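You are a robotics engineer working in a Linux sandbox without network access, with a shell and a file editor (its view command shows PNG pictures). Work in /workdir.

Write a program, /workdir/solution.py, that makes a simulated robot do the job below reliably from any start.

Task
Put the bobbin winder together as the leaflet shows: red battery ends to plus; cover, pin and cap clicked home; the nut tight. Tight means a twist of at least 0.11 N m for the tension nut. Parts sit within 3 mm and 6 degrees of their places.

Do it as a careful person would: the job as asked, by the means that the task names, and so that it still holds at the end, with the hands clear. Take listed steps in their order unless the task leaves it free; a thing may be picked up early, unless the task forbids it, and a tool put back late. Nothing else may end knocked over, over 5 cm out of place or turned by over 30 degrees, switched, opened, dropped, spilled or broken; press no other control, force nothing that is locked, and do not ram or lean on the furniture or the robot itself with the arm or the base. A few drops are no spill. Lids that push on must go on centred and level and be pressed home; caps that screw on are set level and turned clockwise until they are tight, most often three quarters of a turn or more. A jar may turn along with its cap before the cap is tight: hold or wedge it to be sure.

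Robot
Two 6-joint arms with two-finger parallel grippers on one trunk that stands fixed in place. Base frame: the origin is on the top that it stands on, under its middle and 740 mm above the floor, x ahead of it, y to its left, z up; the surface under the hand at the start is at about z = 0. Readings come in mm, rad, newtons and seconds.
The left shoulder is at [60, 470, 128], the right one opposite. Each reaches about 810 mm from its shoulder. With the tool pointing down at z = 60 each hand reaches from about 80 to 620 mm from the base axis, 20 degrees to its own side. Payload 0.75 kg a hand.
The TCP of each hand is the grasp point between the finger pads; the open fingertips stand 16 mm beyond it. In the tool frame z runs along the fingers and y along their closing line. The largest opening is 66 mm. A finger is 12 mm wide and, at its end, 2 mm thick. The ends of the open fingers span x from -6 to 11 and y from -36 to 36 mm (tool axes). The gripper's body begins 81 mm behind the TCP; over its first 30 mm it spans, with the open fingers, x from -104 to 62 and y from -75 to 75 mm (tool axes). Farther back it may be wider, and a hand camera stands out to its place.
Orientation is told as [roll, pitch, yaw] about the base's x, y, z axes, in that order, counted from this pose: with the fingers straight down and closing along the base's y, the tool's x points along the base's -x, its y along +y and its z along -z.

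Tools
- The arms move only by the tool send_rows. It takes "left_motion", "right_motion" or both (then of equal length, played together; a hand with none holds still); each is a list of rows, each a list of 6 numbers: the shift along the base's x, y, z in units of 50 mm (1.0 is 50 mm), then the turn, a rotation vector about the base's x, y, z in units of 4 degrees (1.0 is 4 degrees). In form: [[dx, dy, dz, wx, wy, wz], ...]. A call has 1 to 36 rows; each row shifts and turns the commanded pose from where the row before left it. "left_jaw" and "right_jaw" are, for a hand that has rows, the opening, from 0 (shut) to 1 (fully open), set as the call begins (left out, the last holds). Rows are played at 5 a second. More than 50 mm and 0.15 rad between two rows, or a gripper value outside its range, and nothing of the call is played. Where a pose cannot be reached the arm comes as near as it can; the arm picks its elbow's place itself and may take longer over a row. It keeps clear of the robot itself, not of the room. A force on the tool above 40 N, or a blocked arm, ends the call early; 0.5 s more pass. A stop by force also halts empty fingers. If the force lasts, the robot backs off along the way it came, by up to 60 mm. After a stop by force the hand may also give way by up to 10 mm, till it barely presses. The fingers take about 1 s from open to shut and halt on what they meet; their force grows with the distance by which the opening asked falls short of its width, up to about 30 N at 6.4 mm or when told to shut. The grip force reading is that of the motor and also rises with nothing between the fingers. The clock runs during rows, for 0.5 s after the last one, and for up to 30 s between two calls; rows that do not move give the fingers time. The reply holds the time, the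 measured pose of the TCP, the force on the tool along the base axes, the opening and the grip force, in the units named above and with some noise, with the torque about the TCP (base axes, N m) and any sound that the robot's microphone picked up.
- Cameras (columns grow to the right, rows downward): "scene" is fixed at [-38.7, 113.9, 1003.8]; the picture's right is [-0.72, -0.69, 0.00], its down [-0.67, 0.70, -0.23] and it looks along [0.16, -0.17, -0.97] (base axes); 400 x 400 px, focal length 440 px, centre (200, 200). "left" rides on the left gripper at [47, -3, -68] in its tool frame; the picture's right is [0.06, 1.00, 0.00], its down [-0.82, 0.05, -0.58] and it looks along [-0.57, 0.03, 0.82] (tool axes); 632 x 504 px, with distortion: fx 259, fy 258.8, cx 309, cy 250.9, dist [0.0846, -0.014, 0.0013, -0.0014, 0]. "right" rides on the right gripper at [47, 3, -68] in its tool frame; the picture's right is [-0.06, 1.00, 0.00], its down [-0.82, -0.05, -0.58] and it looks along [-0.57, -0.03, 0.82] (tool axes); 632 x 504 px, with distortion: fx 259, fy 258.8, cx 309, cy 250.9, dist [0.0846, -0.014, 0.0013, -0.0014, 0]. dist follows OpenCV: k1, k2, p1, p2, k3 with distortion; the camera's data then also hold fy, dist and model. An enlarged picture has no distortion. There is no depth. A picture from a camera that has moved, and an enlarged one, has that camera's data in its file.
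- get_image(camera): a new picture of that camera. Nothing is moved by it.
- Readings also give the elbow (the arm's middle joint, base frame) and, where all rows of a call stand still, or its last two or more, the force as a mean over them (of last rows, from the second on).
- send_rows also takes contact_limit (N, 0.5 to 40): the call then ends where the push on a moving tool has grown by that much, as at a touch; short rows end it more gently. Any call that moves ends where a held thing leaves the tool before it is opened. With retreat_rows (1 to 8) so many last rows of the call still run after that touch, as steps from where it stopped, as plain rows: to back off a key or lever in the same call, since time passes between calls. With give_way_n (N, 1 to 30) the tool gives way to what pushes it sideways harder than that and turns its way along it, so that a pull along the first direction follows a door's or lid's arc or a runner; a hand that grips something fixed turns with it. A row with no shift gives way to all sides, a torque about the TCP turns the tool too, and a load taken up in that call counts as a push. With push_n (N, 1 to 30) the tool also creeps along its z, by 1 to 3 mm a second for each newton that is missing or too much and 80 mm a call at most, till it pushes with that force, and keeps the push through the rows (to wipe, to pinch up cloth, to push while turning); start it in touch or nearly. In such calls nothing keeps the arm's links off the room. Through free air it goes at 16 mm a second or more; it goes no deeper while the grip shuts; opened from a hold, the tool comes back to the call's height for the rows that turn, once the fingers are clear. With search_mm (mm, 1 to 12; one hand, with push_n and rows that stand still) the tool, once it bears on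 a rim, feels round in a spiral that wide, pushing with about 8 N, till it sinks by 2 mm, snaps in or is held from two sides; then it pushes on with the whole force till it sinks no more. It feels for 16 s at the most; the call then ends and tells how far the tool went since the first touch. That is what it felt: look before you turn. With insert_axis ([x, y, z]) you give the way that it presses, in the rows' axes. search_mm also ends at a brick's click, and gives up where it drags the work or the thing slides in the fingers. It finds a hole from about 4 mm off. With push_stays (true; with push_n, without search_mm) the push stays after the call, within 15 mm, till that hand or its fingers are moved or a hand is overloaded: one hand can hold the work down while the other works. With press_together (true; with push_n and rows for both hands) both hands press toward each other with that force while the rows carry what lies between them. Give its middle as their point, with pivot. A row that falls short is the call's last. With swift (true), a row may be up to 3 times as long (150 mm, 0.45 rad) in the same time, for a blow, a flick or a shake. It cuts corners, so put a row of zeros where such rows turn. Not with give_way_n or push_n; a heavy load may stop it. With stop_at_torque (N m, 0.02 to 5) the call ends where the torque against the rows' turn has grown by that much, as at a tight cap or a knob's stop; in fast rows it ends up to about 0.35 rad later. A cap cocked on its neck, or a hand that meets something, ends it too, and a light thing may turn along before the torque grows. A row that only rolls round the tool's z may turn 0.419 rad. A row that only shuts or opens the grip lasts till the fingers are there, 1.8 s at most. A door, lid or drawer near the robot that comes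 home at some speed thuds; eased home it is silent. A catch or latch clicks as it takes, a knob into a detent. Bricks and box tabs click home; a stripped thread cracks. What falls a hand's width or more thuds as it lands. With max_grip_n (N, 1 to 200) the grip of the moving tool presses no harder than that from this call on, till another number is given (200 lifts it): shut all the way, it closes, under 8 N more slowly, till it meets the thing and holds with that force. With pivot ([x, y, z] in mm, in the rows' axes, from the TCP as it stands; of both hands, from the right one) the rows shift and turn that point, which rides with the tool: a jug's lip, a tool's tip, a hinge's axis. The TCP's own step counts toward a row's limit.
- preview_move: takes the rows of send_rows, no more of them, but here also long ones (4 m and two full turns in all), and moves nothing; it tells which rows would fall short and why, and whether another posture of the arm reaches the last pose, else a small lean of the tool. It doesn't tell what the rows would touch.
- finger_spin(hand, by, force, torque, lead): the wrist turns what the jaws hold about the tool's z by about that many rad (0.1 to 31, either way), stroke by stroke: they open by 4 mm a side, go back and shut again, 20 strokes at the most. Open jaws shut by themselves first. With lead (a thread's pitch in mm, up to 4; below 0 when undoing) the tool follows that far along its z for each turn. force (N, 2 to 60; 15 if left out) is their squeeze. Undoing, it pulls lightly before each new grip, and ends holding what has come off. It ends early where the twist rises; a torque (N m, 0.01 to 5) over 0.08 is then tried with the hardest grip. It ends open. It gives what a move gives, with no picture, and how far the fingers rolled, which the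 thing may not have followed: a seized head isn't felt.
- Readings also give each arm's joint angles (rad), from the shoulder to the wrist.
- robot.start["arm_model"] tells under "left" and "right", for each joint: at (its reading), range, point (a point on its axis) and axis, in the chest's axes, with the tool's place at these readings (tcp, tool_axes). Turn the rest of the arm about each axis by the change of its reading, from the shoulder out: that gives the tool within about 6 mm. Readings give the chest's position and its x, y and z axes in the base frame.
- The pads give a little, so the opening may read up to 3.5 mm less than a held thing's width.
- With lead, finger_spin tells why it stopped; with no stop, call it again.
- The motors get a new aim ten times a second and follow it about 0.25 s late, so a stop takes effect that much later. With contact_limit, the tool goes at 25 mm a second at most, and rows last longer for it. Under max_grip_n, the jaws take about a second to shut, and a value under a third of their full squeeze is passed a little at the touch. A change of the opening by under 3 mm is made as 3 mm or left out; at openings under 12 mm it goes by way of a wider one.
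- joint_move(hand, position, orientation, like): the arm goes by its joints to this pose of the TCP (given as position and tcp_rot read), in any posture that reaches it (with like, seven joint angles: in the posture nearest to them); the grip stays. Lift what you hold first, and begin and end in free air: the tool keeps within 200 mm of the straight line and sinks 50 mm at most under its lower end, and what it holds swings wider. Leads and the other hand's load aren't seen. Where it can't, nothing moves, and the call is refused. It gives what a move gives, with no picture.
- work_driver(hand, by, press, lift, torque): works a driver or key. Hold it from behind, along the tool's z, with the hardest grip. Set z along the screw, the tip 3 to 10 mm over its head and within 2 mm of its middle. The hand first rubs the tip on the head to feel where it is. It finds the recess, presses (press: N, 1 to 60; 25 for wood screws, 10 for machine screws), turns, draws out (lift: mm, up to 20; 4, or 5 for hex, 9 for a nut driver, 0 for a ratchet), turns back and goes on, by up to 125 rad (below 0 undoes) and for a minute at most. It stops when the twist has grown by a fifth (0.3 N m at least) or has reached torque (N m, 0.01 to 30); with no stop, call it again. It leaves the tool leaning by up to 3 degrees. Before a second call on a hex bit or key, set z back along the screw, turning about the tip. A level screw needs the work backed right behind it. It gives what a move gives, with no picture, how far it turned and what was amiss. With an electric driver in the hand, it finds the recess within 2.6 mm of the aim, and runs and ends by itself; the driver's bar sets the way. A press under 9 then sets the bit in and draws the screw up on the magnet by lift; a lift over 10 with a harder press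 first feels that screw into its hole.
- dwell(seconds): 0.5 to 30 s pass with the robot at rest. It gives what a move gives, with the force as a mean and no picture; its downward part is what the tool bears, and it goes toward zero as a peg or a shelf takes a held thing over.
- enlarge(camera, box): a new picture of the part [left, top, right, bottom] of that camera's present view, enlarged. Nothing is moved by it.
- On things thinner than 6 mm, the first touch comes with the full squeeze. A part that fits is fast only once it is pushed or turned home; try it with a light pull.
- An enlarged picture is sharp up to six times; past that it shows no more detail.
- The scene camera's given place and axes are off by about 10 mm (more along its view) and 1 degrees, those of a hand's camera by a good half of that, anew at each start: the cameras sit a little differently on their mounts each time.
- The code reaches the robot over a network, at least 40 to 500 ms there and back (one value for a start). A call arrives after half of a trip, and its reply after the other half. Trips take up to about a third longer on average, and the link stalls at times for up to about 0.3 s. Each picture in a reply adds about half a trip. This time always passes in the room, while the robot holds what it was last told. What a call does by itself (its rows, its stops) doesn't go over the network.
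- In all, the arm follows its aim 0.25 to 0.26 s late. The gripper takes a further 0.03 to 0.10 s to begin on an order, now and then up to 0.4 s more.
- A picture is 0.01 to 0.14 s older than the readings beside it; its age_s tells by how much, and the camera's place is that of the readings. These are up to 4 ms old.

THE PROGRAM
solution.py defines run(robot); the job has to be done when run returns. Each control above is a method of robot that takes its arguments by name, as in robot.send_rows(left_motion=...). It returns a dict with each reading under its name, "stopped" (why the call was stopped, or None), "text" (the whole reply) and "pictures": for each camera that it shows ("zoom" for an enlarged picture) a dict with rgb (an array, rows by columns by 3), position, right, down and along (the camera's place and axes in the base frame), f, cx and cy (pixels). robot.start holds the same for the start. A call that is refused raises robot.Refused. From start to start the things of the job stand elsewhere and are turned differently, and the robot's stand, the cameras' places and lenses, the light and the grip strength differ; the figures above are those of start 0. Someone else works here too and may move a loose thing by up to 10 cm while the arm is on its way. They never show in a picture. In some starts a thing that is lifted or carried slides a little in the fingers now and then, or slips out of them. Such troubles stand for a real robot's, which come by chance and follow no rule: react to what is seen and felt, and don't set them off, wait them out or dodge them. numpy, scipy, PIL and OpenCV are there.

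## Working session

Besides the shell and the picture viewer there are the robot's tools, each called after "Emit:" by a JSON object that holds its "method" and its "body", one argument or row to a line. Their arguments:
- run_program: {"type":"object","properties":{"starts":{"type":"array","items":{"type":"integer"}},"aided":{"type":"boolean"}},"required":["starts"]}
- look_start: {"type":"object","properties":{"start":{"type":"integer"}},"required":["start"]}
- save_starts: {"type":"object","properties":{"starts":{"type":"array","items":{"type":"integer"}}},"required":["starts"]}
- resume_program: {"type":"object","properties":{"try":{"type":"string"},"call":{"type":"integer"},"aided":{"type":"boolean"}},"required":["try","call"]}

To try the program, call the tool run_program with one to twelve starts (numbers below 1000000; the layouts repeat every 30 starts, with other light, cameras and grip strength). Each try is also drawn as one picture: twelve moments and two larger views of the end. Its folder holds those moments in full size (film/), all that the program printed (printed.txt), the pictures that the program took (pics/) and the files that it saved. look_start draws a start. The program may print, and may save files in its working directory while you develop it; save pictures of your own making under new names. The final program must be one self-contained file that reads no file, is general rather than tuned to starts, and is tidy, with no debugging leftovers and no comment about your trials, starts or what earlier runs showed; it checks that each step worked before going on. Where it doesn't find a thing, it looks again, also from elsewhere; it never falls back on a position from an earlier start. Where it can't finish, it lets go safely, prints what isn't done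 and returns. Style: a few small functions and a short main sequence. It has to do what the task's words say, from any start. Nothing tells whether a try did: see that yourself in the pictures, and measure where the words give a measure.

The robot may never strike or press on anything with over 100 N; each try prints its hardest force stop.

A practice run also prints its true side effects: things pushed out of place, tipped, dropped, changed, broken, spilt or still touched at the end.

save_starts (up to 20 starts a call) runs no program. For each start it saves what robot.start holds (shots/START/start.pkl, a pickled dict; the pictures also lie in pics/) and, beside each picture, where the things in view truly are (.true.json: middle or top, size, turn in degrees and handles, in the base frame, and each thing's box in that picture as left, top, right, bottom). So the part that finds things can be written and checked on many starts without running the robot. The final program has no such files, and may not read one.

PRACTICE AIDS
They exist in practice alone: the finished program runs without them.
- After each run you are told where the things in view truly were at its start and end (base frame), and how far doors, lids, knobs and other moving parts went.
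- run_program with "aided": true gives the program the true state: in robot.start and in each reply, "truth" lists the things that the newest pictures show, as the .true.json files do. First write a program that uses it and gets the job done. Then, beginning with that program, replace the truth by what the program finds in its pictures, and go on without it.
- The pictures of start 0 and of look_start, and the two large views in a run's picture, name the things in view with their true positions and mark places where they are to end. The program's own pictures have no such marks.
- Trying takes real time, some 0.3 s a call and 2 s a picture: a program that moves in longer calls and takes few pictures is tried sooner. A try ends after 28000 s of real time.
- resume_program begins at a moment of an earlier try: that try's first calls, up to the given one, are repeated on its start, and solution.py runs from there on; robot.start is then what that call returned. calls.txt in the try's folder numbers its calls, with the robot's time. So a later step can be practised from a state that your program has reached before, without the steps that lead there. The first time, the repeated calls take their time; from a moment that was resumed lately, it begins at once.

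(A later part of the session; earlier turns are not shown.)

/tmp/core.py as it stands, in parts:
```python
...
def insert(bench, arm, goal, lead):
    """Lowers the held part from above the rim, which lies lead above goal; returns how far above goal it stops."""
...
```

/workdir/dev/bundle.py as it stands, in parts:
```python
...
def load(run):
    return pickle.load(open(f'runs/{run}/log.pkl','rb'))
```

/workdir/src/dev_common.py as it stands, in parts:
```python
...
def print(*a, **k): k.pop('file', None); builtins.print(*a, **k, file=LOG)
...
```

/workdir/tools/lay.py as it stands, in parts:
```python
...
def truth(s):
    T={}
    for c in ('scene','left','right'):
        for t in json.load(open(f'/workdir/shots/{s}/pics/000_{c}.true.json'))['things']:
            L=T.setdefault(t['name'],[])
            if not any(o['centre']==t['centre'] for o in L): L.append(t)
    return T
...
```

```bash
cd /workdir; cat src/60_look.py src/70_plan.py src/80_handle.py
```

```text
# ---------------------------------------------------------------- looking

def snap(bench, arm, thing, around=None):
    """A picture for measuring thing, which knows what may hide it."""
    view = arm.picture(around)
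    view.screens += [(other.model, other.pose) for other in bench.standing(thing)]
    if arm.held not in (None, thing):
        view.screens.append((arm.held.model, arm.pose @ arm.grip))
    return view


def surroundings(thing, pose, margin):
    return np.vstack([apply(pose, thing.corners) + margin * way for way in np.r_[np.eye(3)[:2], -np.eye(3)[:2]]])


def candidates(view, thing, poses, reach, step, count):
    """The likeliest poses among those given, each shifted over the table by up to reach."""
    shifts, found = grid(span(reach, step), span(reach, step), [0]), []
    for pose in poses:
        scores = sweep(view, thing.model, pose, shifts, 0.7 * step)
        for _ in range(2):
            best = scores.argmax()
            found.append((scores[best], shift(*shifts[best]) @ pose))
            scores[norm(shifts - shifts[best], axis=1) < max(8, 3 * step)] = -1
    return [pose for _, pose in sorted(found, key=lambda pair: -pair[0])[:count]]


def calibrate_camera(arm):
    """Finds the camera's true place on the hand from the open fingers."""
    fingers = finger_model(arm.width)
    views = [arm.picture(), arm.picture(apply(arm.pose, grid((-20, 20), (-55, 55), (-5, 20))))]
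    for view in views:
        view.eye, view.screens = arm.told_mount, []
    shifts = grid(span(14, 1), span(12, 1), span(18, 2))
    guess = shift(*shifts[sweep(views[0], fingers, np.eye(4), shifts, 1).argmax()])
    pose, quality, _ = fit(views, fingers, guess, (3, 3, 4, 0.006, 0.006, 0.006))
    arm.camera = inv(pose) @ arm.told_mount
    return quality > 0.5


def calibrate_joints(bench):
    """Fits the arms' joint errors, and the places of body and tray, to all sightings of these two."""
    arms, marks = (bench.left, bench.right), list({sighting[2]: 0 for sighting in bench.sightings})
    doubt = np.tile([0.03, 0.02, 0.02, 0.05, 0.04, 0.05, 0.7, 0.7, 0.7, 0.005, 0.005, 0.005], 2)

    def misses(x):
        for arm, errors in zip(arms, np.split(x[:24] * doubt, 2)):
            arm.errors = errors
        for mark, (a, b, yaw) in zip(marks, x[24:].reshape(-1, 3)):
            mark.pose = shift(a, b) @ turn(z=yaw / 100)
        return np.concatenate([x[:24]] + [weight @ change(np.eye(4), inv(arm.true_pose(q) @ seen) @ mark.pose)
                                          for arm, q, mark, seen, weight in bench.sightings])

    start = np.r_[np.r_[arms[0].errors, arms[1].errors] / doubt,
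                  np.ravel([(*mark.pose[:2, 3], yaw_of(mark.pose) * 100) for mark in marks])]
    misses(least_squares(misses, start, loss="soft_l1", f_scale=2, max_nfev=15).x)


def sight(bench, arm, view, mark, guesses, reach):
    """Looks for the body or the tray near the guesses, and calibrates on it if it shows well."""
    doubt = (20, 20, 20, 0.1, 0.1, 0.1)
    tries = [fit([view], mark.model, pose, doubt, (12, 8, 5, 3)) for pose in candidates(view, mark, guesses, reach, 3, 4)]
    pose, quality, information = fit([view], mark.model, max(tries, key=lambda t: t[1])[0], doubt, (4, 2, 2))
    if quality < 0.55:
        return False
    spread = inv(information) + np.diag(np.repeat([0.4, 0.002], 3) ** 2)
    seen = arm.camera @ inv(view.eye) @ pose
    bench.sightings.append((arm, view.joints, mark, seen, inv(np.linalg.cholesky(spread))))
    calibrate_joints(bench)
    return True


def viewpoint(bench, arm, point, yaw, height):
    """A pose near the given yaw and height from which the camera has point in free view, or None."""
    cloud = bench.cloud()
    for ahead, turned, lean in sorted(itertools.product((0, 40, -40, 80, 130), (0, 0.4, -0.4), (0, 0.25, 0.5)),
                                      key=lambda o: abs(o[0]) / 100 + abs(o[1]) + 2 * o[2]):
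        pose = shift(*point[:2]) @ turn(z=yaw + turned) @ turn(y=-lean) @ shift(15 - ahead, 0, height) @ DOWN
        q = arm.solve(pose)
        if q is not None and bench.clearance(arm, q, cloud, OPEN) > 25:
            return pose
    return None


def study(bench, arm, mark, yaws, height):
    """Calibrates the arm on views of the body or the tray from several sides."""
    for k, yaw in enumerate(yaws):
        heading = np.arctan2(*(mark.pose[1::-1, 3] - arm.shoulder[1::-1]))
        pose = viewpoint(bench, arm, mark.pose[:3, 3], heading + yaw, height + 40 * (k % 2))
        if pose is not None:
            travel(bench, arm, pose)
            known = sum(sighting[0] is arm for sighting in bench.sightings)
            turns = span(3 * DEG, 3 * DEG) if known > 1 else span(12 * DEG, 3 * DEG)
            sight(bench, arm, snap(bench, arm, mark), mark, [mark.pose @ turn(z=a) for a in turns], 45 if known > 1 else 72)


def measure(bench, arm, thing, reach=12):
    """Measures a loose part that should lie within reach of where it was; returns how well it fitted."""
    view = snap(bench, arm, thing, surroundings(thing, thing.pose, reach))
    spin, tilt = 0.001 if thing.symmetry == "round" else 0.1, 0.2 if thing.name in ("cap", "nut") else 0.001
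    tries = [fit([view], thing.model, pose, (3, 3, 0.8, tilt, tilt, spin), (8, 5, 3, 2))
             for pose in candidates(view, thing, [thing.pose], reach, 1, 2)]
    pose, quality, _ = max(tries, key=lambda t: t[1])
    if quality > 0.4:
        thing.pose = pose
    return quality


def measure_held(bench, arm):
    """Measures how the held part sits between the fingers."""
    thing = arm.held
    view = snap(bench, arm, thing, surroundings(thing, arm.pose @ arm.grip, 8))
    pose, quality, _ = fit([view], thing.model, arm.pose @ arm.grip, (1.5, 0.3, 1, 0.01, 0.04, 0.005), (12, 8, 5, 3, 2))
    if quality > 0.3:
        arm.grip = inv(arm.pose) @ pose
    return quality


def measure_body(bench, arm, point):
    """Measures the body, most closely around that point of it."""
    body = bench.body
    views = [snap(bench, arm, body), snap(bench, arm, body, apply(body.pose, point) + grid((-45, 45), (-45, 45), [0]))]
    doubt = (4, 4, 1.5, 0.004, 0.004, 0.03)
    tries = [fit(views[:1], body.model, pose, doubt, (8, 5, 3)) for pose in [body.pose, *candidates(views[0], body, [body.pose], 12, 2, 2)]]
    pose, quality, _ = fit(views, body.model, max(tries, key=lambda t: t[1])[0], doubt, (5, 3, 2, 2))
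    if quality > 0.65:
        bench.put(body, pose)
    return quality


# ---------------------------------------------------------------- choosing grips

def likenesses(thing, pose):
    """The poses in which the thing looks the same as at pose."""
    if thing.symmetry == "roll":
        return [pose @ shift(z=7) @ turn(x=a) @ shift(z=-7) for a in span(30 * DEG, 5 * DEG)]
    return [pose @ turn(z=a * DEG) for a in range(0, 360, 15 if thing.symmetry == "round" else 180)]


def holds(thing, deepest):
    """The ways to grip a thing, as poses of the tool in its frame, each with its drawback; the best come first."""
    found = []
    for pitch, along, flip in itertools.product(
            (0, 10, -10, 20, -20, 30, -30, 45, -45, 60, -60), thing.offsets, (0, np.pi)[:1 + (thing.symmetry == "roll")]):
        depth = (min(thing.depth, deepest) - 5 * abs(np.sin(pitch * DEG))) / np.cos(pitch * DEG)
        if pitch == 0 or depth > min(2, thing.depth / 3):
            hold = shift(along, 0, thing.bite) @ turn(z=flip) @ turn(y=-pitch * DEG) @ DOWN @ shift(-PAD_X, 0, depth - TIP_Z)
            found.append((abs(pitch) / 12 + abs(along) / 20, hold))
    return sorted(found, key=lambda pair: pair[0])


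def strain(bench, arm, pose, cloud, opening, rise):
    """How awkward it is to come down to pose from rise above it; infinite where it cannot be done."""
    q, above = arm.solve(pose, 1), arm.solve(shift(z=rise) @ pose, 1)
    if q is None or above is None:
        return np.inf
    tips = apply(pose, grid((-2.6, 7.6), (-opening / 2, opening / 2), [TIP_Z]))
    if (tips[:, 2] < bench.floor(tips) - 1).any():
        return np.inf
    cloud = cloud[(cloud[:, 2] > tips[:, 2].min() + 0.2) | (norm(cloud[:, :2] - tips[0, :2], axis=1) > 90)]
    gap = bench.clearance(arm, q, cloud, opening)
    if gap < 1.5 or min(bench.clearance(arm, joints, cloud, opening) for joints in (above, (q + above) / 2)) < 1.5:
        return np.inf
    return 12 / gap + 3 * np.arccos(min(1, -pose[2, 2])) + 0.05 * q[5] ** 2 + 2 * max(0, 1.1 - q[2])


def best_likeness(bench, arm, thing, hold, poses, rise):
    """The least strain of a hold on the thing at any of these poses, and the pose that has it."""
    cloud = bench.cloud(thing)
    strains = [strain(bench, arm, pose @ hold, cloud, thing.width + thing.room, rise) for pose in poses]
    return min(strains), poses[int(np.argmin(strains))]


def plan_grip(bench, arm, thing, places, rise, deepest=np.inf):
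    """The best hold for taking the thing and setting it down at one of places: its cost, the tool's pose and the hold."""
    best = np.inf, None, None
    bite = apply(thing.pose, [(0, 0, thing.bite)])
    for drawback, hold in holds(thing, min(deepest, bite[0, 2] - bench.floor(bite)[0])):
        if drawback < best[0] - 1:
            taking, pose = best_likeness(bench, arm, thing, hold, likenesses(thing, thing.pose), thing.height + 15)
            if drawback + taking < best[0]:
                cost = drawback + taking + best_likeness(bench, arm, thing, hold, places, rise)[0]
                best = min(best, (cost, pose, hold), key=lambda plan: plan[0])
    return best


def relay_places(bench, thing):
    """The thing's poses at the best free, level place that both arms reach."""
    spots = grid(np.arange(170, 440, 12.0), span(96, 12), [0])
    spots[:, 2] = bench.floor(spots)
    cloud, (length, breadth) = bench.cloud(thing), np.abs(thing.corners[:, :2]).max(0)
    yaws = [0] if thing.symmetry == "round" else np.arange(6) * 30 * DEG
    ranked = []
    for spot, yaw in itertools.product(spots, yaws):
        pose = shift(*spot) @ turn(z=yaw)
        rim = apply(pose, grid((-length - 4, length + 4), (-breadth - 4, breadth + 4), [0]))
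        if spot[2] < DECK and (bench.floor(rim) == spot[2]).all():
            near = apply(inv(pose), cloud[(cloud[:, 2] > spot[2] + 0.5) & (norm(cloud - spot, axis=1) < length + 90)])
            beside = norm(np.maximum(np.abs(near[:, :2]) - (length - breadth, 0), 0), axis=1) - breadth
            free = (beside - 0.3 * np.minimum(near[:, 2], 60)).min(initial=20)
            ways = [(spot - arm.shoulder)[:2] * (1, -arm.side) for arm in (bench.left, bench.right)]
            awkward = sum(max(0, norm(way) - 520) / 25 + max(0, np.arctan2(way[1], way[0]) / DEG - 70) / 2 for way in ways)
            if free > 2:
                ranked.append((20 / free + awkward, pose))
    best = np.inf, None
    for cost, pose in sorted(ranked, key=lambda pair: pair[0])[:40:4]:
        places = [pose, pose @ turn(z=np.pi)] if thing.symmetry == "roll" else likenesses(thing, pose)
        hold = holds(thing, thing.bite)[0][1]
        cost += sum(min(12, best_likeness(bench, arm, thing, hold, places, 30)[0]) for arm in (bench.left, bench.right))
        best = min(best, (cost, places), key=lambda pair: pair[0])
    if best[1] is None:
        raise Setback(f"no room to set the {thing.name} down")
    return best[1]


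# ---------------------------------------------------------------- taking and setting down

def check_grip(arm):
    if not -4.5 < arm.width - arm.held.width < 2.5:
        thing, arm.held = arm.held, None
        thing.pose = None
        raise Setback(f"the {thing.name} is not in the hand")


def take(bench, arm, thing, likeness, hold):
    """Picks the thing up by the given hold on one of its likenesses."""
    hold_on_thing, opening = inv(thing.pose) @ likeness @ hold, thing.width + thing.room
    clear = thing.height - thing.bite + thing.depth + 3
    travel(bench, arm, shift(z=clear + 14) @ thing.pose @ hold_on_thing, min(OPEN, opening + 16))
    if measure(bench, arm, thing) < 0.4:
        thing.pose = None
        raise Setback(f"the {thing.name} is not where it was")
    goal = thing.pose @ hold_on_thing
    arm.move(shift(z=clear + 9) @ goal, opening=opening)
    arm.settle(shift(z=clear + 9) @ goal, (0, 0, TIP_Z), 0.8)
    on_floor = apply(goal, [(0, 0, TIP_Z)])[0, 2] < bench.floor(goal[None, :3, 3])[0] + 1.5
    arm.lower(goal, (0, 0, TIP_Z), (clear + 1, 2, 0, -1.5, -3, -4.5)[:6 if on_floor else 3], clear, 3.5)
    arm.rest(6, 0, max_grip_n=thing.squeeze)
    miss = change(arm.pose, goal)[:3] @ arm.pose[:3, :3]
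    arm.held, arm.grip = thing, shift(miss[0], 0, miss[2]) @ inv(hold)
    check_grip(arm)
    arm.move(shift(z=70 if thing.name == "pin" else 30) @ arm.pose, 4)
    check_grip(arm)


def insert(bench, arm, goal, lead):
    """Lowers the held part from above the rim, which lies lead above goal; returns how far above goal it stops."""
    tip = arm.grip[:3, 3]
    arm.move(shift(z=lead + 12) @ goal)
    arm.settle(shift(z=lead + 12) @ goal, tip)
    stops = [lead + 4, lead - 1.5, lead - 4, *np.arange(lead - 7, 3, -7), 1, -1.5, -4, -7]
    arm.lower(goal, tip, stops, lead + 3)
    if change(goal, arm.pose)[2] > lead - 3:
        arm.feel(8, 4)
        print("   after search", change(goal @ shift(*tip), arm.pose @ shift(*tip))[:3])
    return change(goal, arm.pose)[2]


def let_go(arm, rise):
    thing = arm.held
    thing.pose = arm.pose @ arm.grip
    arm.rest(5, thing.width + thing.room)
    arm.held = None
    arm.move(shift(z=rise) @ arm.pose, 5)


def fit_part(bench, arm, part):
    """Brings the held part to its seat and lowers it there."""
    point, lead = SEATS[part.name]
    seats = likenesses(part, bench.body.pose @ shift(*point))
    cost, seat = best_likeness(bench, arm, part, inv(arm.grip), seats, lead + 15)
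    if cost == np.inf:
        raise Setback(f"the {part.name} cannot be fitted as it is held")
    seat = inv(bench.body.pose) @ seat
    travel(bench, arm, shift(z=lead + 40) @ bench.body.pose @ seat @ inv(arm.grip))
    check_grip(arm)
    measure_held(bench, arm)
    arm.move(shift(z=lead + 16) @ bench.body.pose @ seat @ inv(arm.grip))
    measure_body(bench, arm, point)
    goal, tip = bench.body.pose @ seat @ inv(arm.grip), arm.grip[:3, 3]
    print("   height", insert(bench, arm, goal, lead))
    if part.name in ("cover", "pin", "cap"):
        arm.rest(5, 0, max_grip_n=200)
        arm.press(goal, tip, 28)
        print("   height after press", change(goal, arm.pose)[:3], arm.reply[arm.name + "_grip_force"])
    if part.name == "nut":
        arm.rest(2)
        for _ in range(5):
            arm.read(arm.robot.finger_spin(hand=arm.name, by=15, force=15, torque=0.14, lead=1))
            print("   spun", change(goal, arm.pose), arm.reply["left_wrist_torque"])
            if "twist" in arm.reply["text"]:
                break
        arm.aim, arm.adrift = arm.joints + arm.friction(arm.joints)[0], True
    let_go(arm, lead + 25)
    part.seat, part.pose = seat, bench.body.pose @ seat
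    measure(bench, arm, part, 4)
    print("   seat off", (inv(bench.body.pose @ seat) @ part.pose)[:3, 3])


def set_down(bench, arm, places):
    thing = arm.held
    cost, place = best_likeness(bench, arm, thing, inv(arm.grip), places, 30)
    if cost == np.inf:
        raise Setback(f"no place to set the {thing.name} down")
    travel(bench, arm, shift(z=25) @ place @ inv(arm.grip))
    check_grip(arm)
    measure_held(bench, arm)
    arm.lower(place @ inv(arm.grip), arm.grip[:3, 3], (12, 4, *np.arange(1, -8, -1.5)), 3, 4)
    let_go(arm, thing.height + 20)
    thing.pose = shift(*thing.pose[:2, 3], place[2, 3]) @ turn(z=yaw_of(thing.pose))


def relay(bench, thing):
    """The right arm moves the thing to where the left one reaches it."""
    park(bench, bench.left)
    places = relay_places(bench, thing)
    cost, likeness, hold = plan_grip(bench, bench.right, thing, places, 30, thing.bite + 1)
    print("   relay", places[0][:3, 3], cost)
    take(bench, bench.right, thing, likeness, hold)
    set_down(bench, bench.right, places)
    park(bench, bench.right)


def relay_pin(bench):
    pin, spool, arm = bench.things["pin"], bench.things["spool"], bench.right
    relay(bench, spool)
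    places = likenesses(pin, shift(*spool.pose[:3, 3]))
    cost, likeness, hold = plan_grip(bench, arm, pin, places, 75)
    take(bench, arm, pin, likeness, hold)
    cost, place = best_likeness(bench, arm, pin, inv(arm.grip), places, 75)
    place = inv(spool.pose) @ place
    travel(bench, arm, shift(z=100) @ spool.pose @ place @ inv(arm.grip))
    measure_held(bench, arm)
    arm.move(shift(z=75) @ spool.pose @ place @ inv(arm.grip))
    measure(bench, arm, spool)
    print("   height", insert(bench, arm, spool.pose @ place @ inv(arm.grip), 56))
    let_go(arm, 50)
    pin.pose = spool.pose
    park(bench, arm)


def install(bench, part):
    arm = bench.left
    point, lead = SEATS[part.name]
    seats = likenesses(part, bench.body.pose @ shift(*point))
    cost, likeness, hold = plan_grip(bench, arm, part, seats, lead + 15)
    print(part.name, "direct", cost)
    if cost > 8:
        relay_pin(bench) if part.name == "pin" else relay(bench, part)
        cost, likeness, hold = plan_grip(bench, arm, part, seats, lead + 15)
        print("   then", cost)
    take(bench, arm, part, likeness, hold)
    fit_part(bench, arm, part)
```

```bash
cd /workdir; cat src/dev_common.py src/dev_t2.py; cat tools/off.py tools/lay.py tools/mont.py
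```

```text
# ================================================================ dev only
import pickle, time, sys
np.set_printoptions(precision=2, suppress=True, linewidth=200)
SHOT = [0]
import builtins, io
LOG = open('log.txt', 'w', buffering=1)
def print(*a, **k): k.pop('file', None); builtins.print(*a, **k, file=LOG)
say = builtins.print
def pack(v): return dict(png=cv2.imencode('.png', v.raw)[1], focal=v.focal, centre=v.centre, dist=v.distortion, eye=v.eye, joints=getattr(v, 'joints', None), screens=[([(p.colour, p.corners) for p in m], pose) for m, pose in v.screens])
def overlay(view, items, label=''):
    im = np.ascontiguousarray(view.raw[..., ::-1]).copy()
    im = (255 * (im / 255.) ** .8).astype(np.uint8)
    for model, pose, col in items:
        rows = outline(view, model, pose, 5)
        P = apply(pose, rows[:, :3]); ok = view.shows(P)
        for u in view.project(P[ok]): cv2.circle(im, tuple(np.round(u * 8).astype(int)), 5, col, -1, cv2.LINE_AA, 3)
    cv2.putText(im, label, (5, 18), 0, .55, (0, 255, 255), 1, cv2.LINE_AA)
    return im
_vi = View.__init__
def vi(self, picture): _vi(self, picture); self.raw = np.asarray(picture['rgb']); self.truth = None
View.__init__ = vi
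FITS = []
_fit = fit
def fit(views, model, guess, doubt, *a, **k):
    r = _fit(views, model, guess, doubt, *a, **k); FITS.append((views, model, guess, r)); return r
def traced(name):
    f = globals()[name]
    def g(*a, **k):
        before = [x.pose for x in a if isinstance(x, Thing)]; FITS.clear(); t = time.time(); r = f(*a, **k)
        if FITS:
            views, model, guess, (pose, q, H) = FITS[-1] if name in ('sight', 'measure_body') else max(FITS, key=lambda x: x[3][1])
            th = [x for x in a if isinstance(x, Thing)]; arm = [x for x in a if isinstance(x, Arm)][0]
            th = th[0].name if th else arm.held.name if name == 'measure_held' else ''
            SHOT[0] += 1; d = change(np.eye(4), inv(guess) @ pose); d[3:] /= DEG
            print(f'  [{SHOT[0]:03d}] {name} {arm.name[0]} {th} q={q:.2f} at {pose[:3, 3].round(1)} tilt {np.degrees(np.arccos(min(1, pose[2, 2]))):.1f} d={d.round(1)} {time.time() - t:.1f}s')
            pickle.dump(dict(kind=name, thing=th, arm=arm.name, views=[pack(v) for v in views], guess=guess, pose=pose, q=q, tool=arm.pose, before=before, marks=[(t.name, t.pose) for t in a[0].things.values()] if isinstance(a[0], Bench) else None), open(f'f{SHOT[0]:03d}.pkl', 'wb'))
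            cv2.imwrite(f'f{SHOT[0]:03d}.jpg', overlay(views[-1], [(model, pose, (255, 0, 255))], f'{SHOT[0]} {name} {th} {q:.2f}'))
        return r
    globals()[name] = g
for n in ('calibrate_camera', 'sight', 'measure', 'measure_held', 'measure_body'): traced(n)
_read = Arm.read
def read(self, reply):
    _read(self, reply)
    extra = [l for l in reply.get('text', '').split('\n') if not l.startswith(('left', 'right', 'chest', 'time_s', 'stops so far')) or 'short' in l]
    if extra and reply is not self.robot.start: print('    !', self.name[0], round(reply['time_s']), extra)
Arm.read = read
def truth_of(robot, name, k=0):
    t = [t for t in robot.start['truth'] if name in t['name']]
    return t[k] if len(t) > k else None
def from_truth(bench, robot):
    for th, n in (bench.body, 'winder body'), (bench.tray, 'tray'), (bench.leaflet, 'leaflet'):
        t = truth_of(robot, n); th.pose = shift(*t['centre'][:2]) @ turn(z=t['yaw'] * DEG)
def parts_from_truth(bench, robot):
    t = truth_of(robot, 'tray'); D = bench.tray.pose @ inv(shift(*t['centre'][:2]) @ turn(z=t['yaw'] * DEG))
    for name, at in TRAY_PLACES.items(): bench.things[name].pose = bench.tray.pose @ shift(*at)
    for name, n in ('cover', 'cover'), ('spool', 'thread'), ('cap', 'cap'), ('spring', 'spring'), ('nut', 'nut'):
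        t = truth_of(robot, n); th = bench.things[name]
        if t: th.pose = D @ shift(*t['centre']) @ shift(z=-th.height / 2) @ turn(z=t['yaw'] * DEG)
def begin(robot):
    bench = Bench(robot); from_truth(bench, robot)
    for arm in bench.right, bench.left:
        park(bench, arm); arm.rest(2, OPEN); calibrate_camera(arm); print(arm.camera[:3, 3])
    study(bench, bench.right, bench.tray, (0, -1.2, 1.2, -.5, 2, -2), 150); study(bench, bench.right, bench.body, (0,), 150); park(bench, bench.right)
    study(bench, bench.left, bench.body, (0, -1.2, 1.2, 2, -2), 150); study(bench, bench.left, bench.tray, (0, .8), 150)
    for arm in bench.right, bench.left: print(arm.errors[:6] / DEG, arm.errors[6:9], arm.errors[9:] / DEG)
    print(bench.body.pose[:2, 3], yaw_of(bench.body.pose) / DEG, bench.tray.pose[:2, 3], yaw_of(bench.tray.pose) / DEG)
    parts_from_truth(bench, robot)
    return bench

_lower = Arm.lower
def lower(self, goal, point, *a, **k):
    log = []; mv = self.send
    def m(*b, **c): mv(*b, **c); log.append(np.r_[change(goal @ shift(*point), self.pose @ shift(*point))[:3], self.load])
    self.send = m
    try: r = _lower(self, goal, point, *a, **k)
    finally:
        del self.send
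        print('    lower', self.name[0], ' '.join(f'({l[0]:.1f},{l[1]:.1f},{l[2]:.1f}|{l[3]:.0f})' for l in log))
    return r
Arm.lower = lower
_cg = check_grip
def check_grip(arm):
    if getattr(arm, 'lastw', None) != arm.width: print('    width', arm.width, arm.held.width, arm.reply[arm.name + '_grip_force'])
    arm.lastw = arm.width; _cg(arm)

import collections
SPENT = collections.Counter(); COUNT = collections.Counter()
class Timed:
    def __init__(self, robot): self._r = robot; self.t0 = time.time()
    def __getattr__(self, n):
        f = getattr(self._r, n)
        if n in ('start', 'Refused'): return f
        def g(**k):
            t = time.time()
            try: return f(**k)
            finally: SPENT[n] += time.time() - t; COUNT[n] += 1
        return g
    def report(self): print('  real', round(time.time() - self.t0), 'cpu', round(time.process_time()), {k: (COUNT[k], round(v)) for k, v in SPENT.items()})

import traceback
def ident(bench):
    arm = bench.left; D = []
    spot = bench.body.pose @ shift(-60, -40, DECK)
    at = lambda h: shift(*spot[:3, 3]) @ shift(z=16 + h) @ turn(z=-1) @ DOWN
    travel(bench, arm, at(30), 0); arm.lower(at(0), (0, 0, 16), (12, 4, 1, -1, -2, -3), 3, 8)
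    base = arm.aim
    for j, amp in (0, 10), (1, 20), (2, 15), (3, 15), (4, 15), (5, 15):
        for s in 1, -1, 0:
            aim = base + np.eye(6)[j] * amp * s / 1000; arm.send([aim] * 5)
            D.append((arm.joints, aim, arm.reply['left_mean force'], arm.reply['left_wrist_torque']))
    pickle.dump(D, open('data.pkl', 'wb')); arm.move(at(30))
def run(robot):
    robot = Timed(robot); bench = begin(robot); names = list(SEATS)
    k = int(truth_of(robot, 'winder body')['centre'][0])
    if k == 305: ident(bench)
    for name in {267: names[3:7], 256: names[7:], 305: names[7:], 227: names[3:7], 253: names[7:]}[k]:
        try: install(bench, bench.things[name])
        except Exception as e:
            print(traceback.format_exc()); say('failed at', name, repr(e)); return
        robot.report()
    park(bench, bench.left)
import sys,pickle,glob,cv2,numpy as np,os,subprocess
os.system('cat /workdir/src/[0-9]*.py > /tmp/core.py'); sys.path.insert(0,'/tmp')
from core import *
import core
np.set_printoptions(precision=2,suppress=True,linewidth=200)
def unpack(d):
    raw=cv2.imdecode(d['png'],1)
    v=View(dict(rgb=raw,f=d['focal'][0],fy=d['focal'][1],cx=d['centre'][0]+.5,cy=d['centre'][1]+.5,dist=d['dist']))
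    v.eye=d['eye']; v.raw=raw; v.joints=d['joints']; v.screens=[([Piece(c,k) for c,k in m],p) for m,p in d['screens']]; return v
def overlay(view, items, label=''):
    im = np.ascontiguousarray(view.raw[..., ::-1]).copy()
    im = (255 * (im / 255.) ** .8).astype(np.uint8)
    for model, pose, col in items:
        rows = outline(view, model, pose, 5)
        P = apply(pose, rows[:, :3]); ok = view.shows(P)
        for u in view.project(P[ok]): cv2.circle(im, tuple(np.round(u * 8).astype(int)), 5, col, -1, cv2.LINE_AA, 3)
    cv2.putText(im, label, (5, 18), 0, .55, (0, 255, 255), 1, cv2.LINE_AA)
    return im
class FakeRobot:
    def __init__(s,n=0): s.start=pickle.load(open(f'/workdir/shots/{n}/start.pkl','rb'))
import json,sys,numpy as np,glob
sys.path.insert(0,'/workdir')
def truth(s):
    T={}
    for c in ('scene','left','right'):
        for t in json.load(open(f'/workdir/shots/{s}/pics/000_{c}.true.json'))['things']:
            L=T.setdefault(t['name'],[])
            if not any(o['centre']==t['centre'] for o in L): L.append(t)
    return T
if __name__=='__main__':
  for s in range(30):
    T=truth(s); b=T['bobbin winder body'][0]; a=np.radians(b['yaw']); R=np.array([[np.cos(a),-np.sin(a)],[np.sin(a),np.cos(a)]])
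    n=np.array([np.sin(np.radians(75)),np.cos(np.radians(75))])
    out=[]
    for p in (12,36),(68,36),(40,36),(-80,10),(-5,-34),(75,-34):
        w=R@p+b['centre'][:2]; out.append(int(-(w-(60,470))@n))
    print(s,b['centre'][:2],b['yaw'],'need b1 b2 cov sock stud spin',out if max(out)>-10 else '')
import sys,cv2,numpy as np
def mont(ims,cols,size=None):
    if size: ims=[cv2.resize(i,size,interpolation=cv2.INTER_AREA if i.shape[1]>size[0] else cv2.INTER_CUBIC) for i in ims]
    h=max(i.shape[0] for i in ims);w=max(i.shape[1] for i in ims)
    rows=(len(ims)+cols-1)//cols
    o=np.zeros((rows*h,cols*w,3),np.uint8)
    for k,i in enumerate(ims):
        o[k//cols*h:k//cols*h+i.shape[0],k%cols*w:k%cols*w+i.shape[1]]=i
    return o
if __name__=='__main__':
    out=sys.argv[1];cols=int(sys.argv[2]);sc=float(sys.argv[3])
    ims=[cv2.imread(f) for f in sys.argv[4:]]
    ims=[cv2.resize(i,None,fx=sc,fy=sc,interpolation=cv2.INTER_AREA if sc<1 else cv2.INTER_CUBIC) for i in ims]
    cv2.imwrite(out,mont(ims,cols))
```

View /workdir/start0/pics/000_scene.png

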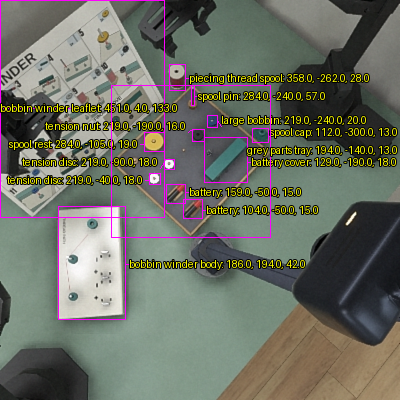

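```bash
cd /workdir; ls view | head -80; ls dev; ls runs/024_start17 | head -80; ls shots/0 shots/0/pics; python tools/lay.py
```

```text
a.png
m.png
Pbody.pkl
Ptray.pkl
b_body.py
b_fing.py
b_fing2.py
b_fing3.py
b_tray.py
b_tray2.py
base0.py
bundle.py
cal.pkl
cal.py
cal2.py
e1.py
e2.py
e3.py
e4.py
e5.py
e6.py
e7.py
e8.py
kin.py
models.py
mounts.pkl
rect.py
rect2.py
vis.py
calls.txt
f001.jpg
f001.pkl
f002.jpg
f002.pkl
f003.jpg
f003.pkl
f004.jpg
f004.pkl
f005.jpg
f005.pkl
f006.jpg
f006.pkl
f007.jpg
f007.pkl
f008.jpg
f008.pkl
f009.jpg
f009.pkl
f010.jpg
f010.pkl
f011.jpg
f011.pkl
f012.jpg
f012.pkl
f013.jpg
f013.pkl
f014.jpg
f014.pkl
f015.jpg
f015.pkl
f016.jpg
f016.pkl
f017.jpg
f017.pkl
f018.jpg
f018.pkl
f019.jpg
f019.pkl
f020.jpg
f020.pkl
f021.jpg
f021.pkl
f022.jpg
f022.pkl
film
film.png
log.txt
pics
printed.txt
solution.py
shots/0:
pics
start.pkl

shots/0/pics:
000_left.json
000_left.png
000_left.true.json
000_right.json
000_right.png
000_right.true.json
000_scene.json
000_scene.png
000_scene.true.json
0 [186.0, 194.0] 137.0 need b1 b2 cov sock stud spin [-13, 16, 1, -84, -81, -39]
1 [270.0, 117.0] -158.0 need b1 b2 cov sock stud spin 
2 [256.0, 173.0] -70.0 need b1 b2 cov sock stud spin 
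3 [157.0, 205.0] -63.0 need b1 b2 cov sock stud spin [-62, -74, -68, -18, 9, -7]
4 [224.0, 136.0] 20.0 need b1 b2 cov sock stud spin [-80, -136, -108, 8, -69, -149]
5 [305.0, 211.0] -90.0 need b1 b2 cov sock stud spin 
6 [227.0, 104.0] -93.0 need b1 b2 cov sock stud spin 
7 [145.0, 189.0] -93.0 need b1 b2 cov sock stud spin [-39, -22, -31, -43, 21, 46]
8 [190.0, 206.0] 74.0 need b1 b2 cov sock stud spin [-32, -61, -46, -7, -83, -125]
9 [160.0, 220.0] -109.0 need b1 b2 cov sock stud spin [-55, -23, -39, -84, -6, 38]
10 [253.0, 167.0] 40.0 need b1 b2 cov sock stud spin 
11 [219.0, 117.0] 80.0 need b1 b2 cov sock stud spin 
12 [236.0, 201.0] -172.0 need b1 b2 cov sock stud spin 
13 [184.0, 179.0] -179.0 need b1 b2 cov sock stud spin [-24, 30, 3, -119, -57, 20]
14 [115.0, 215.0] 83.0 need b1 b2 cov sock stud spin [41, 20, 31, 52, -16, -46]
15 [143.0, 203.0] -94.0 need b1 b2 cov sock stud spin [-41, -22, -32, -46, 19, 45]
16 [208.0, 194.0] 43.0 need b1 b2 cov sock stud spin [-65, -114, -89, 3, -83, -153]
17 [267.0, 165.0] -125.0 need b1 b2 cov sock stud spin 
18 [231.0, 109.0] -93.0 need b1 b2 cov sock stud spin 
19 [192.0, 147.0] -84.0 need b1 b2 cov sock stud spin [-77, -68, -73, -66, -11, 1]
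20 [217.0, 148.0] 74.0 need b1 b2 cov sock stud spin 
21 [179.0, 196.0] 134.0 need b1 b2 cov sock stud spin [-6, 20, 6, -74, -76, -37]
22 [186.0, 193.0] -89.0 need b1 b2 cov sock stud spin [-82, -68, -75, -79, -18, 1]
23 [208.0, 211.0] -133.0 need b1 b2 cov sock stud spin [-84, -37, -61, -149, -62, 5]
24 [165.0, 171.0] -176.0 need b1 b2 cov sock stud spin [-5, 49, 22, -100, -35, 43]
25 [189.0, 139.0] -114.0 need b1 b2 cov sock stud spin [-59, -24, -41, -97, -15, 34]
26 [236.0, 162.0] -83.0 need b1 b2 cov sock stud spin 
27 [154.0, 189.0] -98.0 need b1 b2 cov sock stud spin [-46, -24, -35, -58, 11, 42]
28 [266.0, 176.0] -140.0 need b1 b2 cov sock stud spin 
29 [162.0, 147.0] 75.0 need b1 b2 cov sock stud spin [10, -17, -3, 33, -41, -81]
```

```bash
cd /workdir; python tools/mont.py view/m.png 4 1.0 $(for s in 1 2 3 4 13 14 16 22 24 26 33 37; do echo shots/$s/pics/000_scene.png; done); cat shots/14/pics/000_scene.json; python - <<'E'
import json
d=json.load(open('/workdir/shots/14/pics/000_scene.true.json'))
for t in d['things']: print({k:v for k,v in t.items() if k!='box'})
print(d.keys())
E
```

```text
{"position": [-295.3, -151.6, 1370.1], "right": [0.2827, -0.9592, 0.0], "down": [-0.9036, -0.2663, -0.3356], "along": [0.3219, 0.0949, -0.942], "f": 549.5, "cx": 200.0, "cy": 200.0, "age_s": 0.127}{'name': 'bobbin winder body', 'centre': [115.0, 215.0, 42.0], 'size': [240.0, 140.0, 84.0], 'yaw': 83.0, 'tilt': 0, 'foot_top_z': [0.0, 84.0]}
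{'name': 'battery', 'centre': [159.0, -50.0, 15.0], 'size': [14.0, 14.0, 50.0], 'yaw': 166.0, 'tilt': 90, 'foot_top_z': [8.0, 22.0]}
{'name': 'battery', 'centre': [104.0, -50.0, 15.0], 'size': [14.0, 14.0, 50.0], 'yaw': 166.0, 'tilt': 90, 'foot_top_z': [8.0, 22.0]}
{'name': 'spool rest', 'centre': [284.0, -105.0, 19.0], 'size': [46.0, 46.0, 7.0], 'yaw': -90.0, 'tilt': 0, 'foot_top_z': [15.0, 22.0]}
{'name': 'piecing thread spool', 'centre': [-21.0, -93.0, 28.0], 'size': [38.0, 38.0, 56.0], 'yaw': 90.0, 'tilt': 0, 'foot_top_z': [0.0, 56.0]}
{'name': 'tension disc', 'centre': [219.0, -40.0, 18.0], 'size': [25.0, 25.0, 4.0], 'yaw': -90.0, 'tilt': 0, 'foot_top_z': [16.0, 20.0]}
{'name': 'tension disc', 'centre': [219.0, -90.0, 18.0], 'size': [25.0, 25.0, 4.0], 'yaw': -90.0, 'tilt': 0, 'foot_top_z': [16.0, 20.0]}
{'name': 'tension spring', 'centre': [219.0, -140.0, 15.0], 'size': [12.0, 12.0, 14.0], 'yaw': -90.0, 'tilt': 0, 'foot_top_z': [8.0, 22.0]}
{'name': 'large bobbin', 'centre': [219.0, -240.0, 20.0], 'size': [25.0, 25.0, 11.0], 'yaw': -90.0, 'tilt': 0, 'foot_top_z': [14.0, 25.0]}
{'name': 'battery cover', 'centre': [284.0, -367.0, 10.0], 'size': [123.0, 29.0, 19.0], 'yaw': 167.0, 'tilt': 0, 'foot_top_z': [0.0, 19.0]}
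{'name': 'spool pin', 'centre': [284.0, -240.0, 57.0], 'size': [7.0, 7.0, 98.0], 'yaw': -90.0, 'tilt': 0, 'foot_top_z': [8.0, 106.0]}
{'name': 'spool cap', 'centre': [320.0, -184.0, 19.0], 'size': [40.0, 40.0, 16.0], 'yaw': -158.0, 'tilt': 0, 'foot_top_z': [11.0, 27.0]}
{'name': 'tension nut', 'centre': [153.0, -171.0, 16.0], 'size': [27.0, 27.0, 15.0], 'yaw': 19.0, 'tilt': 0, 'foot_top_z': [8.0, 23.0]}
{'name': 'bobbin winder leaflet', 'centre': [459.0, -33.0, 133.0], 'size': [420.0, 193.0, 265.0], 'yaw': -90.0, 'tilt': 0, 'foot_top_z': [0.0, 265.0]}
{'name': 'grey parts tray', 'centre': [194.0, -140.0, 13.0], 'size': [280.0, 260.0, 25.0], 'yaw': -90.0, 'tilt': 0, 'foot_top_z': [0.0, 25.0]}
dict_keys(['time_s', 'things'])
```

View /workdir/view/m.png

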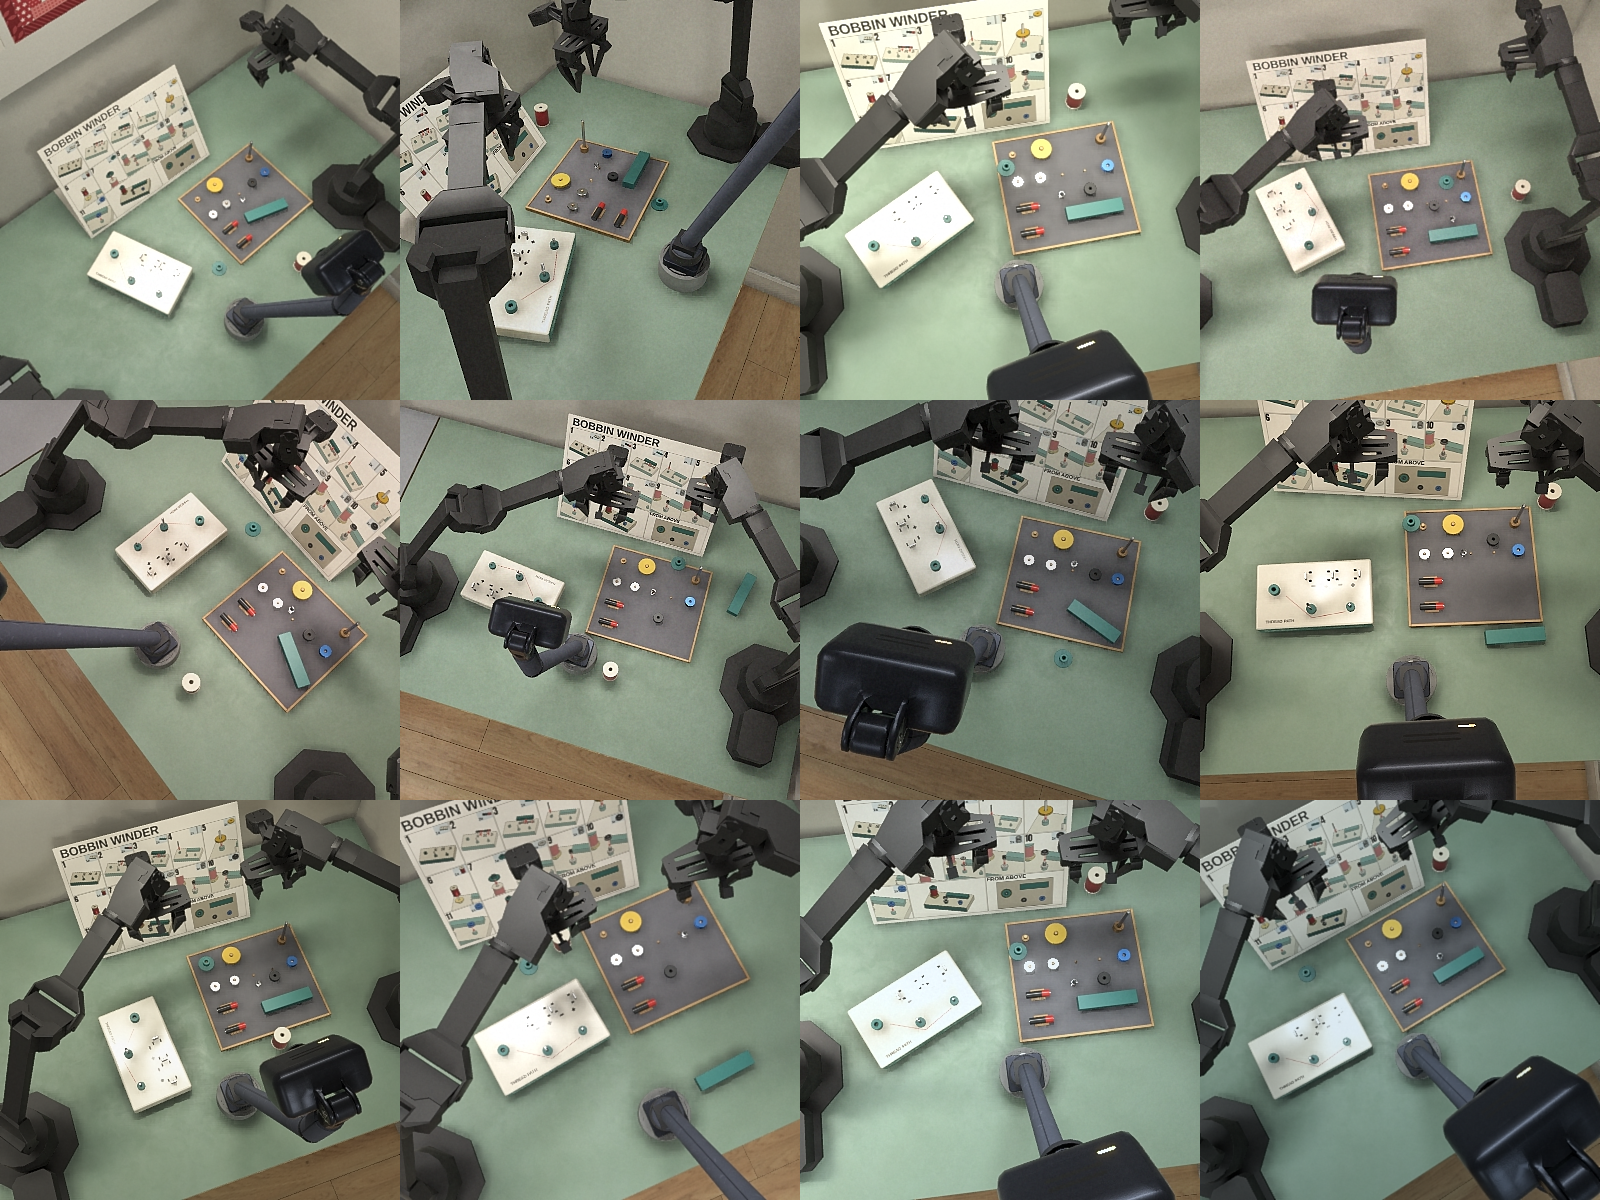

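```bash
cd /workdir; python - <<'E'
import sys; sys.path.insert(0,'tools')
from lay import *
for s in range(30):
    T=truth(s); T2=truth(s+30) if s<10 else {}
    for k,v in T2.items(): T.setdefault(k,v)
    t=T['grey parts tray'][0]; a=np.radians(t['yaw']); R=np.array([[np.cos(a),-np.sin(a)],[np.sin(a),np.cos(a)]])
    l=T['bobbin winder leaflet'][0]
    o=f"{s:2d} tray {t['centre'][0]:.0f},{t['centre'][1]:.0f},{t['yaw']:.0f} lf {l['centre'][0]:.0f},{l['centre'][1]:.0f},{l['yaw']:.0f}"
    for n,sh in ('piecing thread spool','spool'),('spool cap','cap'),('battery cover','cov'),('tension nut','nut'),('tension spring','spr'):
        if n not in T: o+=f' |{sh} ?'; continue
        p=T[n][0]; loc=R.T@(np.array(p['centre'][:2])-t['centre'][:2]); on=(abs(loc)<(140,130)).all()
        o+=f" |{sh} "+(f"T({loc[0]:.0f},{loc[1]:.0f})" if on else f"({p['centre'][0]:.0f},{p['centre'][1]:.0f})")+(f" z{p['foot_top_z'][0]:.0f}" if p['foot_top_z'][0] not in (0,8) else '')+(f" t{p['tilt']}" if p['tilt'] else '')
    print(o)
E
```

```text
 0 tray 194,-140,-90 lf 451,4,-92 |spool (358,-262) |cap (112,-300) z-2 t16 |cov T(50,-65) |nut T(50,25) |spr T(37,-25)
 1 tray 244,-240,-90 lf 528,-61,-92 |spool (8,-218) |cap (146,-50) |cov T(17,-64) |nut T(50,25) |spr ?
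 2 tray 272,-142,-85 lf 557,-1,-84 |spool (543,-291) |cap (119,-151) |cov T(74,-66) |nut T(26,-22) |spr T(54,34)
 3 tray 194,-140,-90 lf 448,69,-91 |spool (390,-204) |cap T(-119,63) t5 |cov T(50,-65) |nut T(51,-19) |spr ?
 4 tray 194,-190,-90 lf 482,-17,-90 |spool (213,-432) |cap T(60,77) |cov T(50,-65) |nut T(16,15) |spr ?
 5 tray 292,-142,-101 lf 580,75,-90 |spool T(36,89) |cap (423,-7) z-2 t18 |cov T(49,-66) |nut T(50,25) |spr T(36,-29)
 6 tray 285,-201,-88 lf 544,-34,-92 |spool (377,-16) |cap (464,-326) |cov T(67,-78) |nut T(50,25) |spr T(38,-10)
 7 tray 194,-140,-90 lf 443,-25,-91 |spool (371,-292) |cap (300,118) |cov T(50,-65) |nut T(50,25) |spr T(25,-24)
 8 tray 194,-140,-90 lf 482,50,-92 |spool (424,-247) |cap T(-127,76) z7 t6 |cov T(50,-65) |nut T(54,-2) |spr T(-21,-19)
 9 tray 194,-140,-90 lf 479,20,-90 |spool (344,-103) |cap (313,10) z-2 t24 |cov T(50,-65) |nut T(53,14) z7 t7 |spr T(-44,-27)
10 tray 294,-140,-90 lf 581,48,-89 |spool (483,-273) |cap (445,-200) z-1 t16 |cov T(50,-65) |nut T(50,25) |spr T(12,45)
11 tray 262,-194,-84 lf 521,-48,-89 |spool T(23,71) |cap (375,-30) z-3 t22 |cov T(22,-83) |nut T(12,-16) |spr T(54,16)
12 tray 244,-140,-90 lf 522,37,-88 |spool (357,-377) |cap T(-129,83) z7 t7 |cov T(50,-65) |nut T(49,-14) |spr T(-24,-15)
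13 tray 251,-149,-89 lf 517,70,-93 |spool (4,-113) |cap (365,85) |cov T(66,-40) |nut T(49,25) |spr T(-18,38)
14 tray 194,-140,-90 lf 459,-33,-90 |spool (-21,-93) |cap T(44,126) z11 |cov (284,-367) |nut T(31,-41) |spr T(0,25)
15 tray 213,-153,-81 lf 479,20,-90 |spool T(27,75) |cap (294,105) |cov T(18,-84) |nut T(-24,-19) |spr ?
16 tray 204,-144,-86 lf 462,23,-89 |spool (421,-286) |cap (34,-173) |cov T(65,-81) |nut T(50,25) |spr T(-0,39)
17 tray 276,-143,-89 lf 582,24,-91 |spool (556,-239) |cap (411,-331) |cov T(50,-65) |nut T(6,-17) |spr ?
18 tray 294,-240,-90 lf 579,-80,-90 |spool T(35,90) |cap (420,-34) |cov (449,-257) |nut T(31,-17) |spr ?
19 tray 191,-145,-89 lf 473,56,-90 |spool (328,139) |cap (333,-191) z-3 t23 |cov T(50,-65) |nut T(49,25) |spr T(-41,-32)
20 tray 294,-190,-90 lf 573,-38,-93 |spool T(35,103) |cap T(-100,90) z15 |cov (528,-352) |nut T(29,-52) |spr T(46,15)
21 tray 197,-145,-93 lf 473,41,-91 |spool T(35,89) |cap (340,-49) z-1 t28 |cov T(11,-73) |nut T(50,25) |spr T(33,-26)
22 tray 244,-140,-90 lf 512,72,-95 |spool (387,-317) |cap T(-126,98) z10 t7 |cov (86,-218) |nut T(49,52) |spr T(-16,26)
23 tray 284,-145,-90 lf 565,19,-87 |spool (405,53) |cap T(31,87) |cov T(50,-66) |nut T(50,24) |spr T(-29,-17)
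24 tray 244,-140,-90 lf 530,15,-91 |spool (92,-138) |cap T(-100,90) z15 |cov T(50,-65) |nut T(46,3) |spr T(2,-1)
25 tray 194,-190,-90 lf 473,-50,-90 |spool T(54,98) |cap (368,-334) |cov T(50,-65) |nut T(-5,10) z7 t4 |spr ?
26 tray 306,-142,-88 lf 574,48,-92 |spool (411,49) |cap (393,134) |cov (30,-150) |nut T(-8,-46) |spr T(59,16)
27 tray 194,-140,-90 lf 458,-16,-86 |spool (298,-364) |cap (293,141) |cov T(50,-65) |nut T(50,25) |spr ?
28 tray 282,-141,-92 lf 572,-3,-90 |spool (440,-28) |cap (383,-333) |cov T(30,-62) |nut T(51,47) |spr T(0,25)
29 tray 197,-199,-88 lf 478,-67,-93 |spool (306,91) |cap T(-131,94) t7 |cov T(51,-65) |nut T(34,45) |spr T(-8,6)
```

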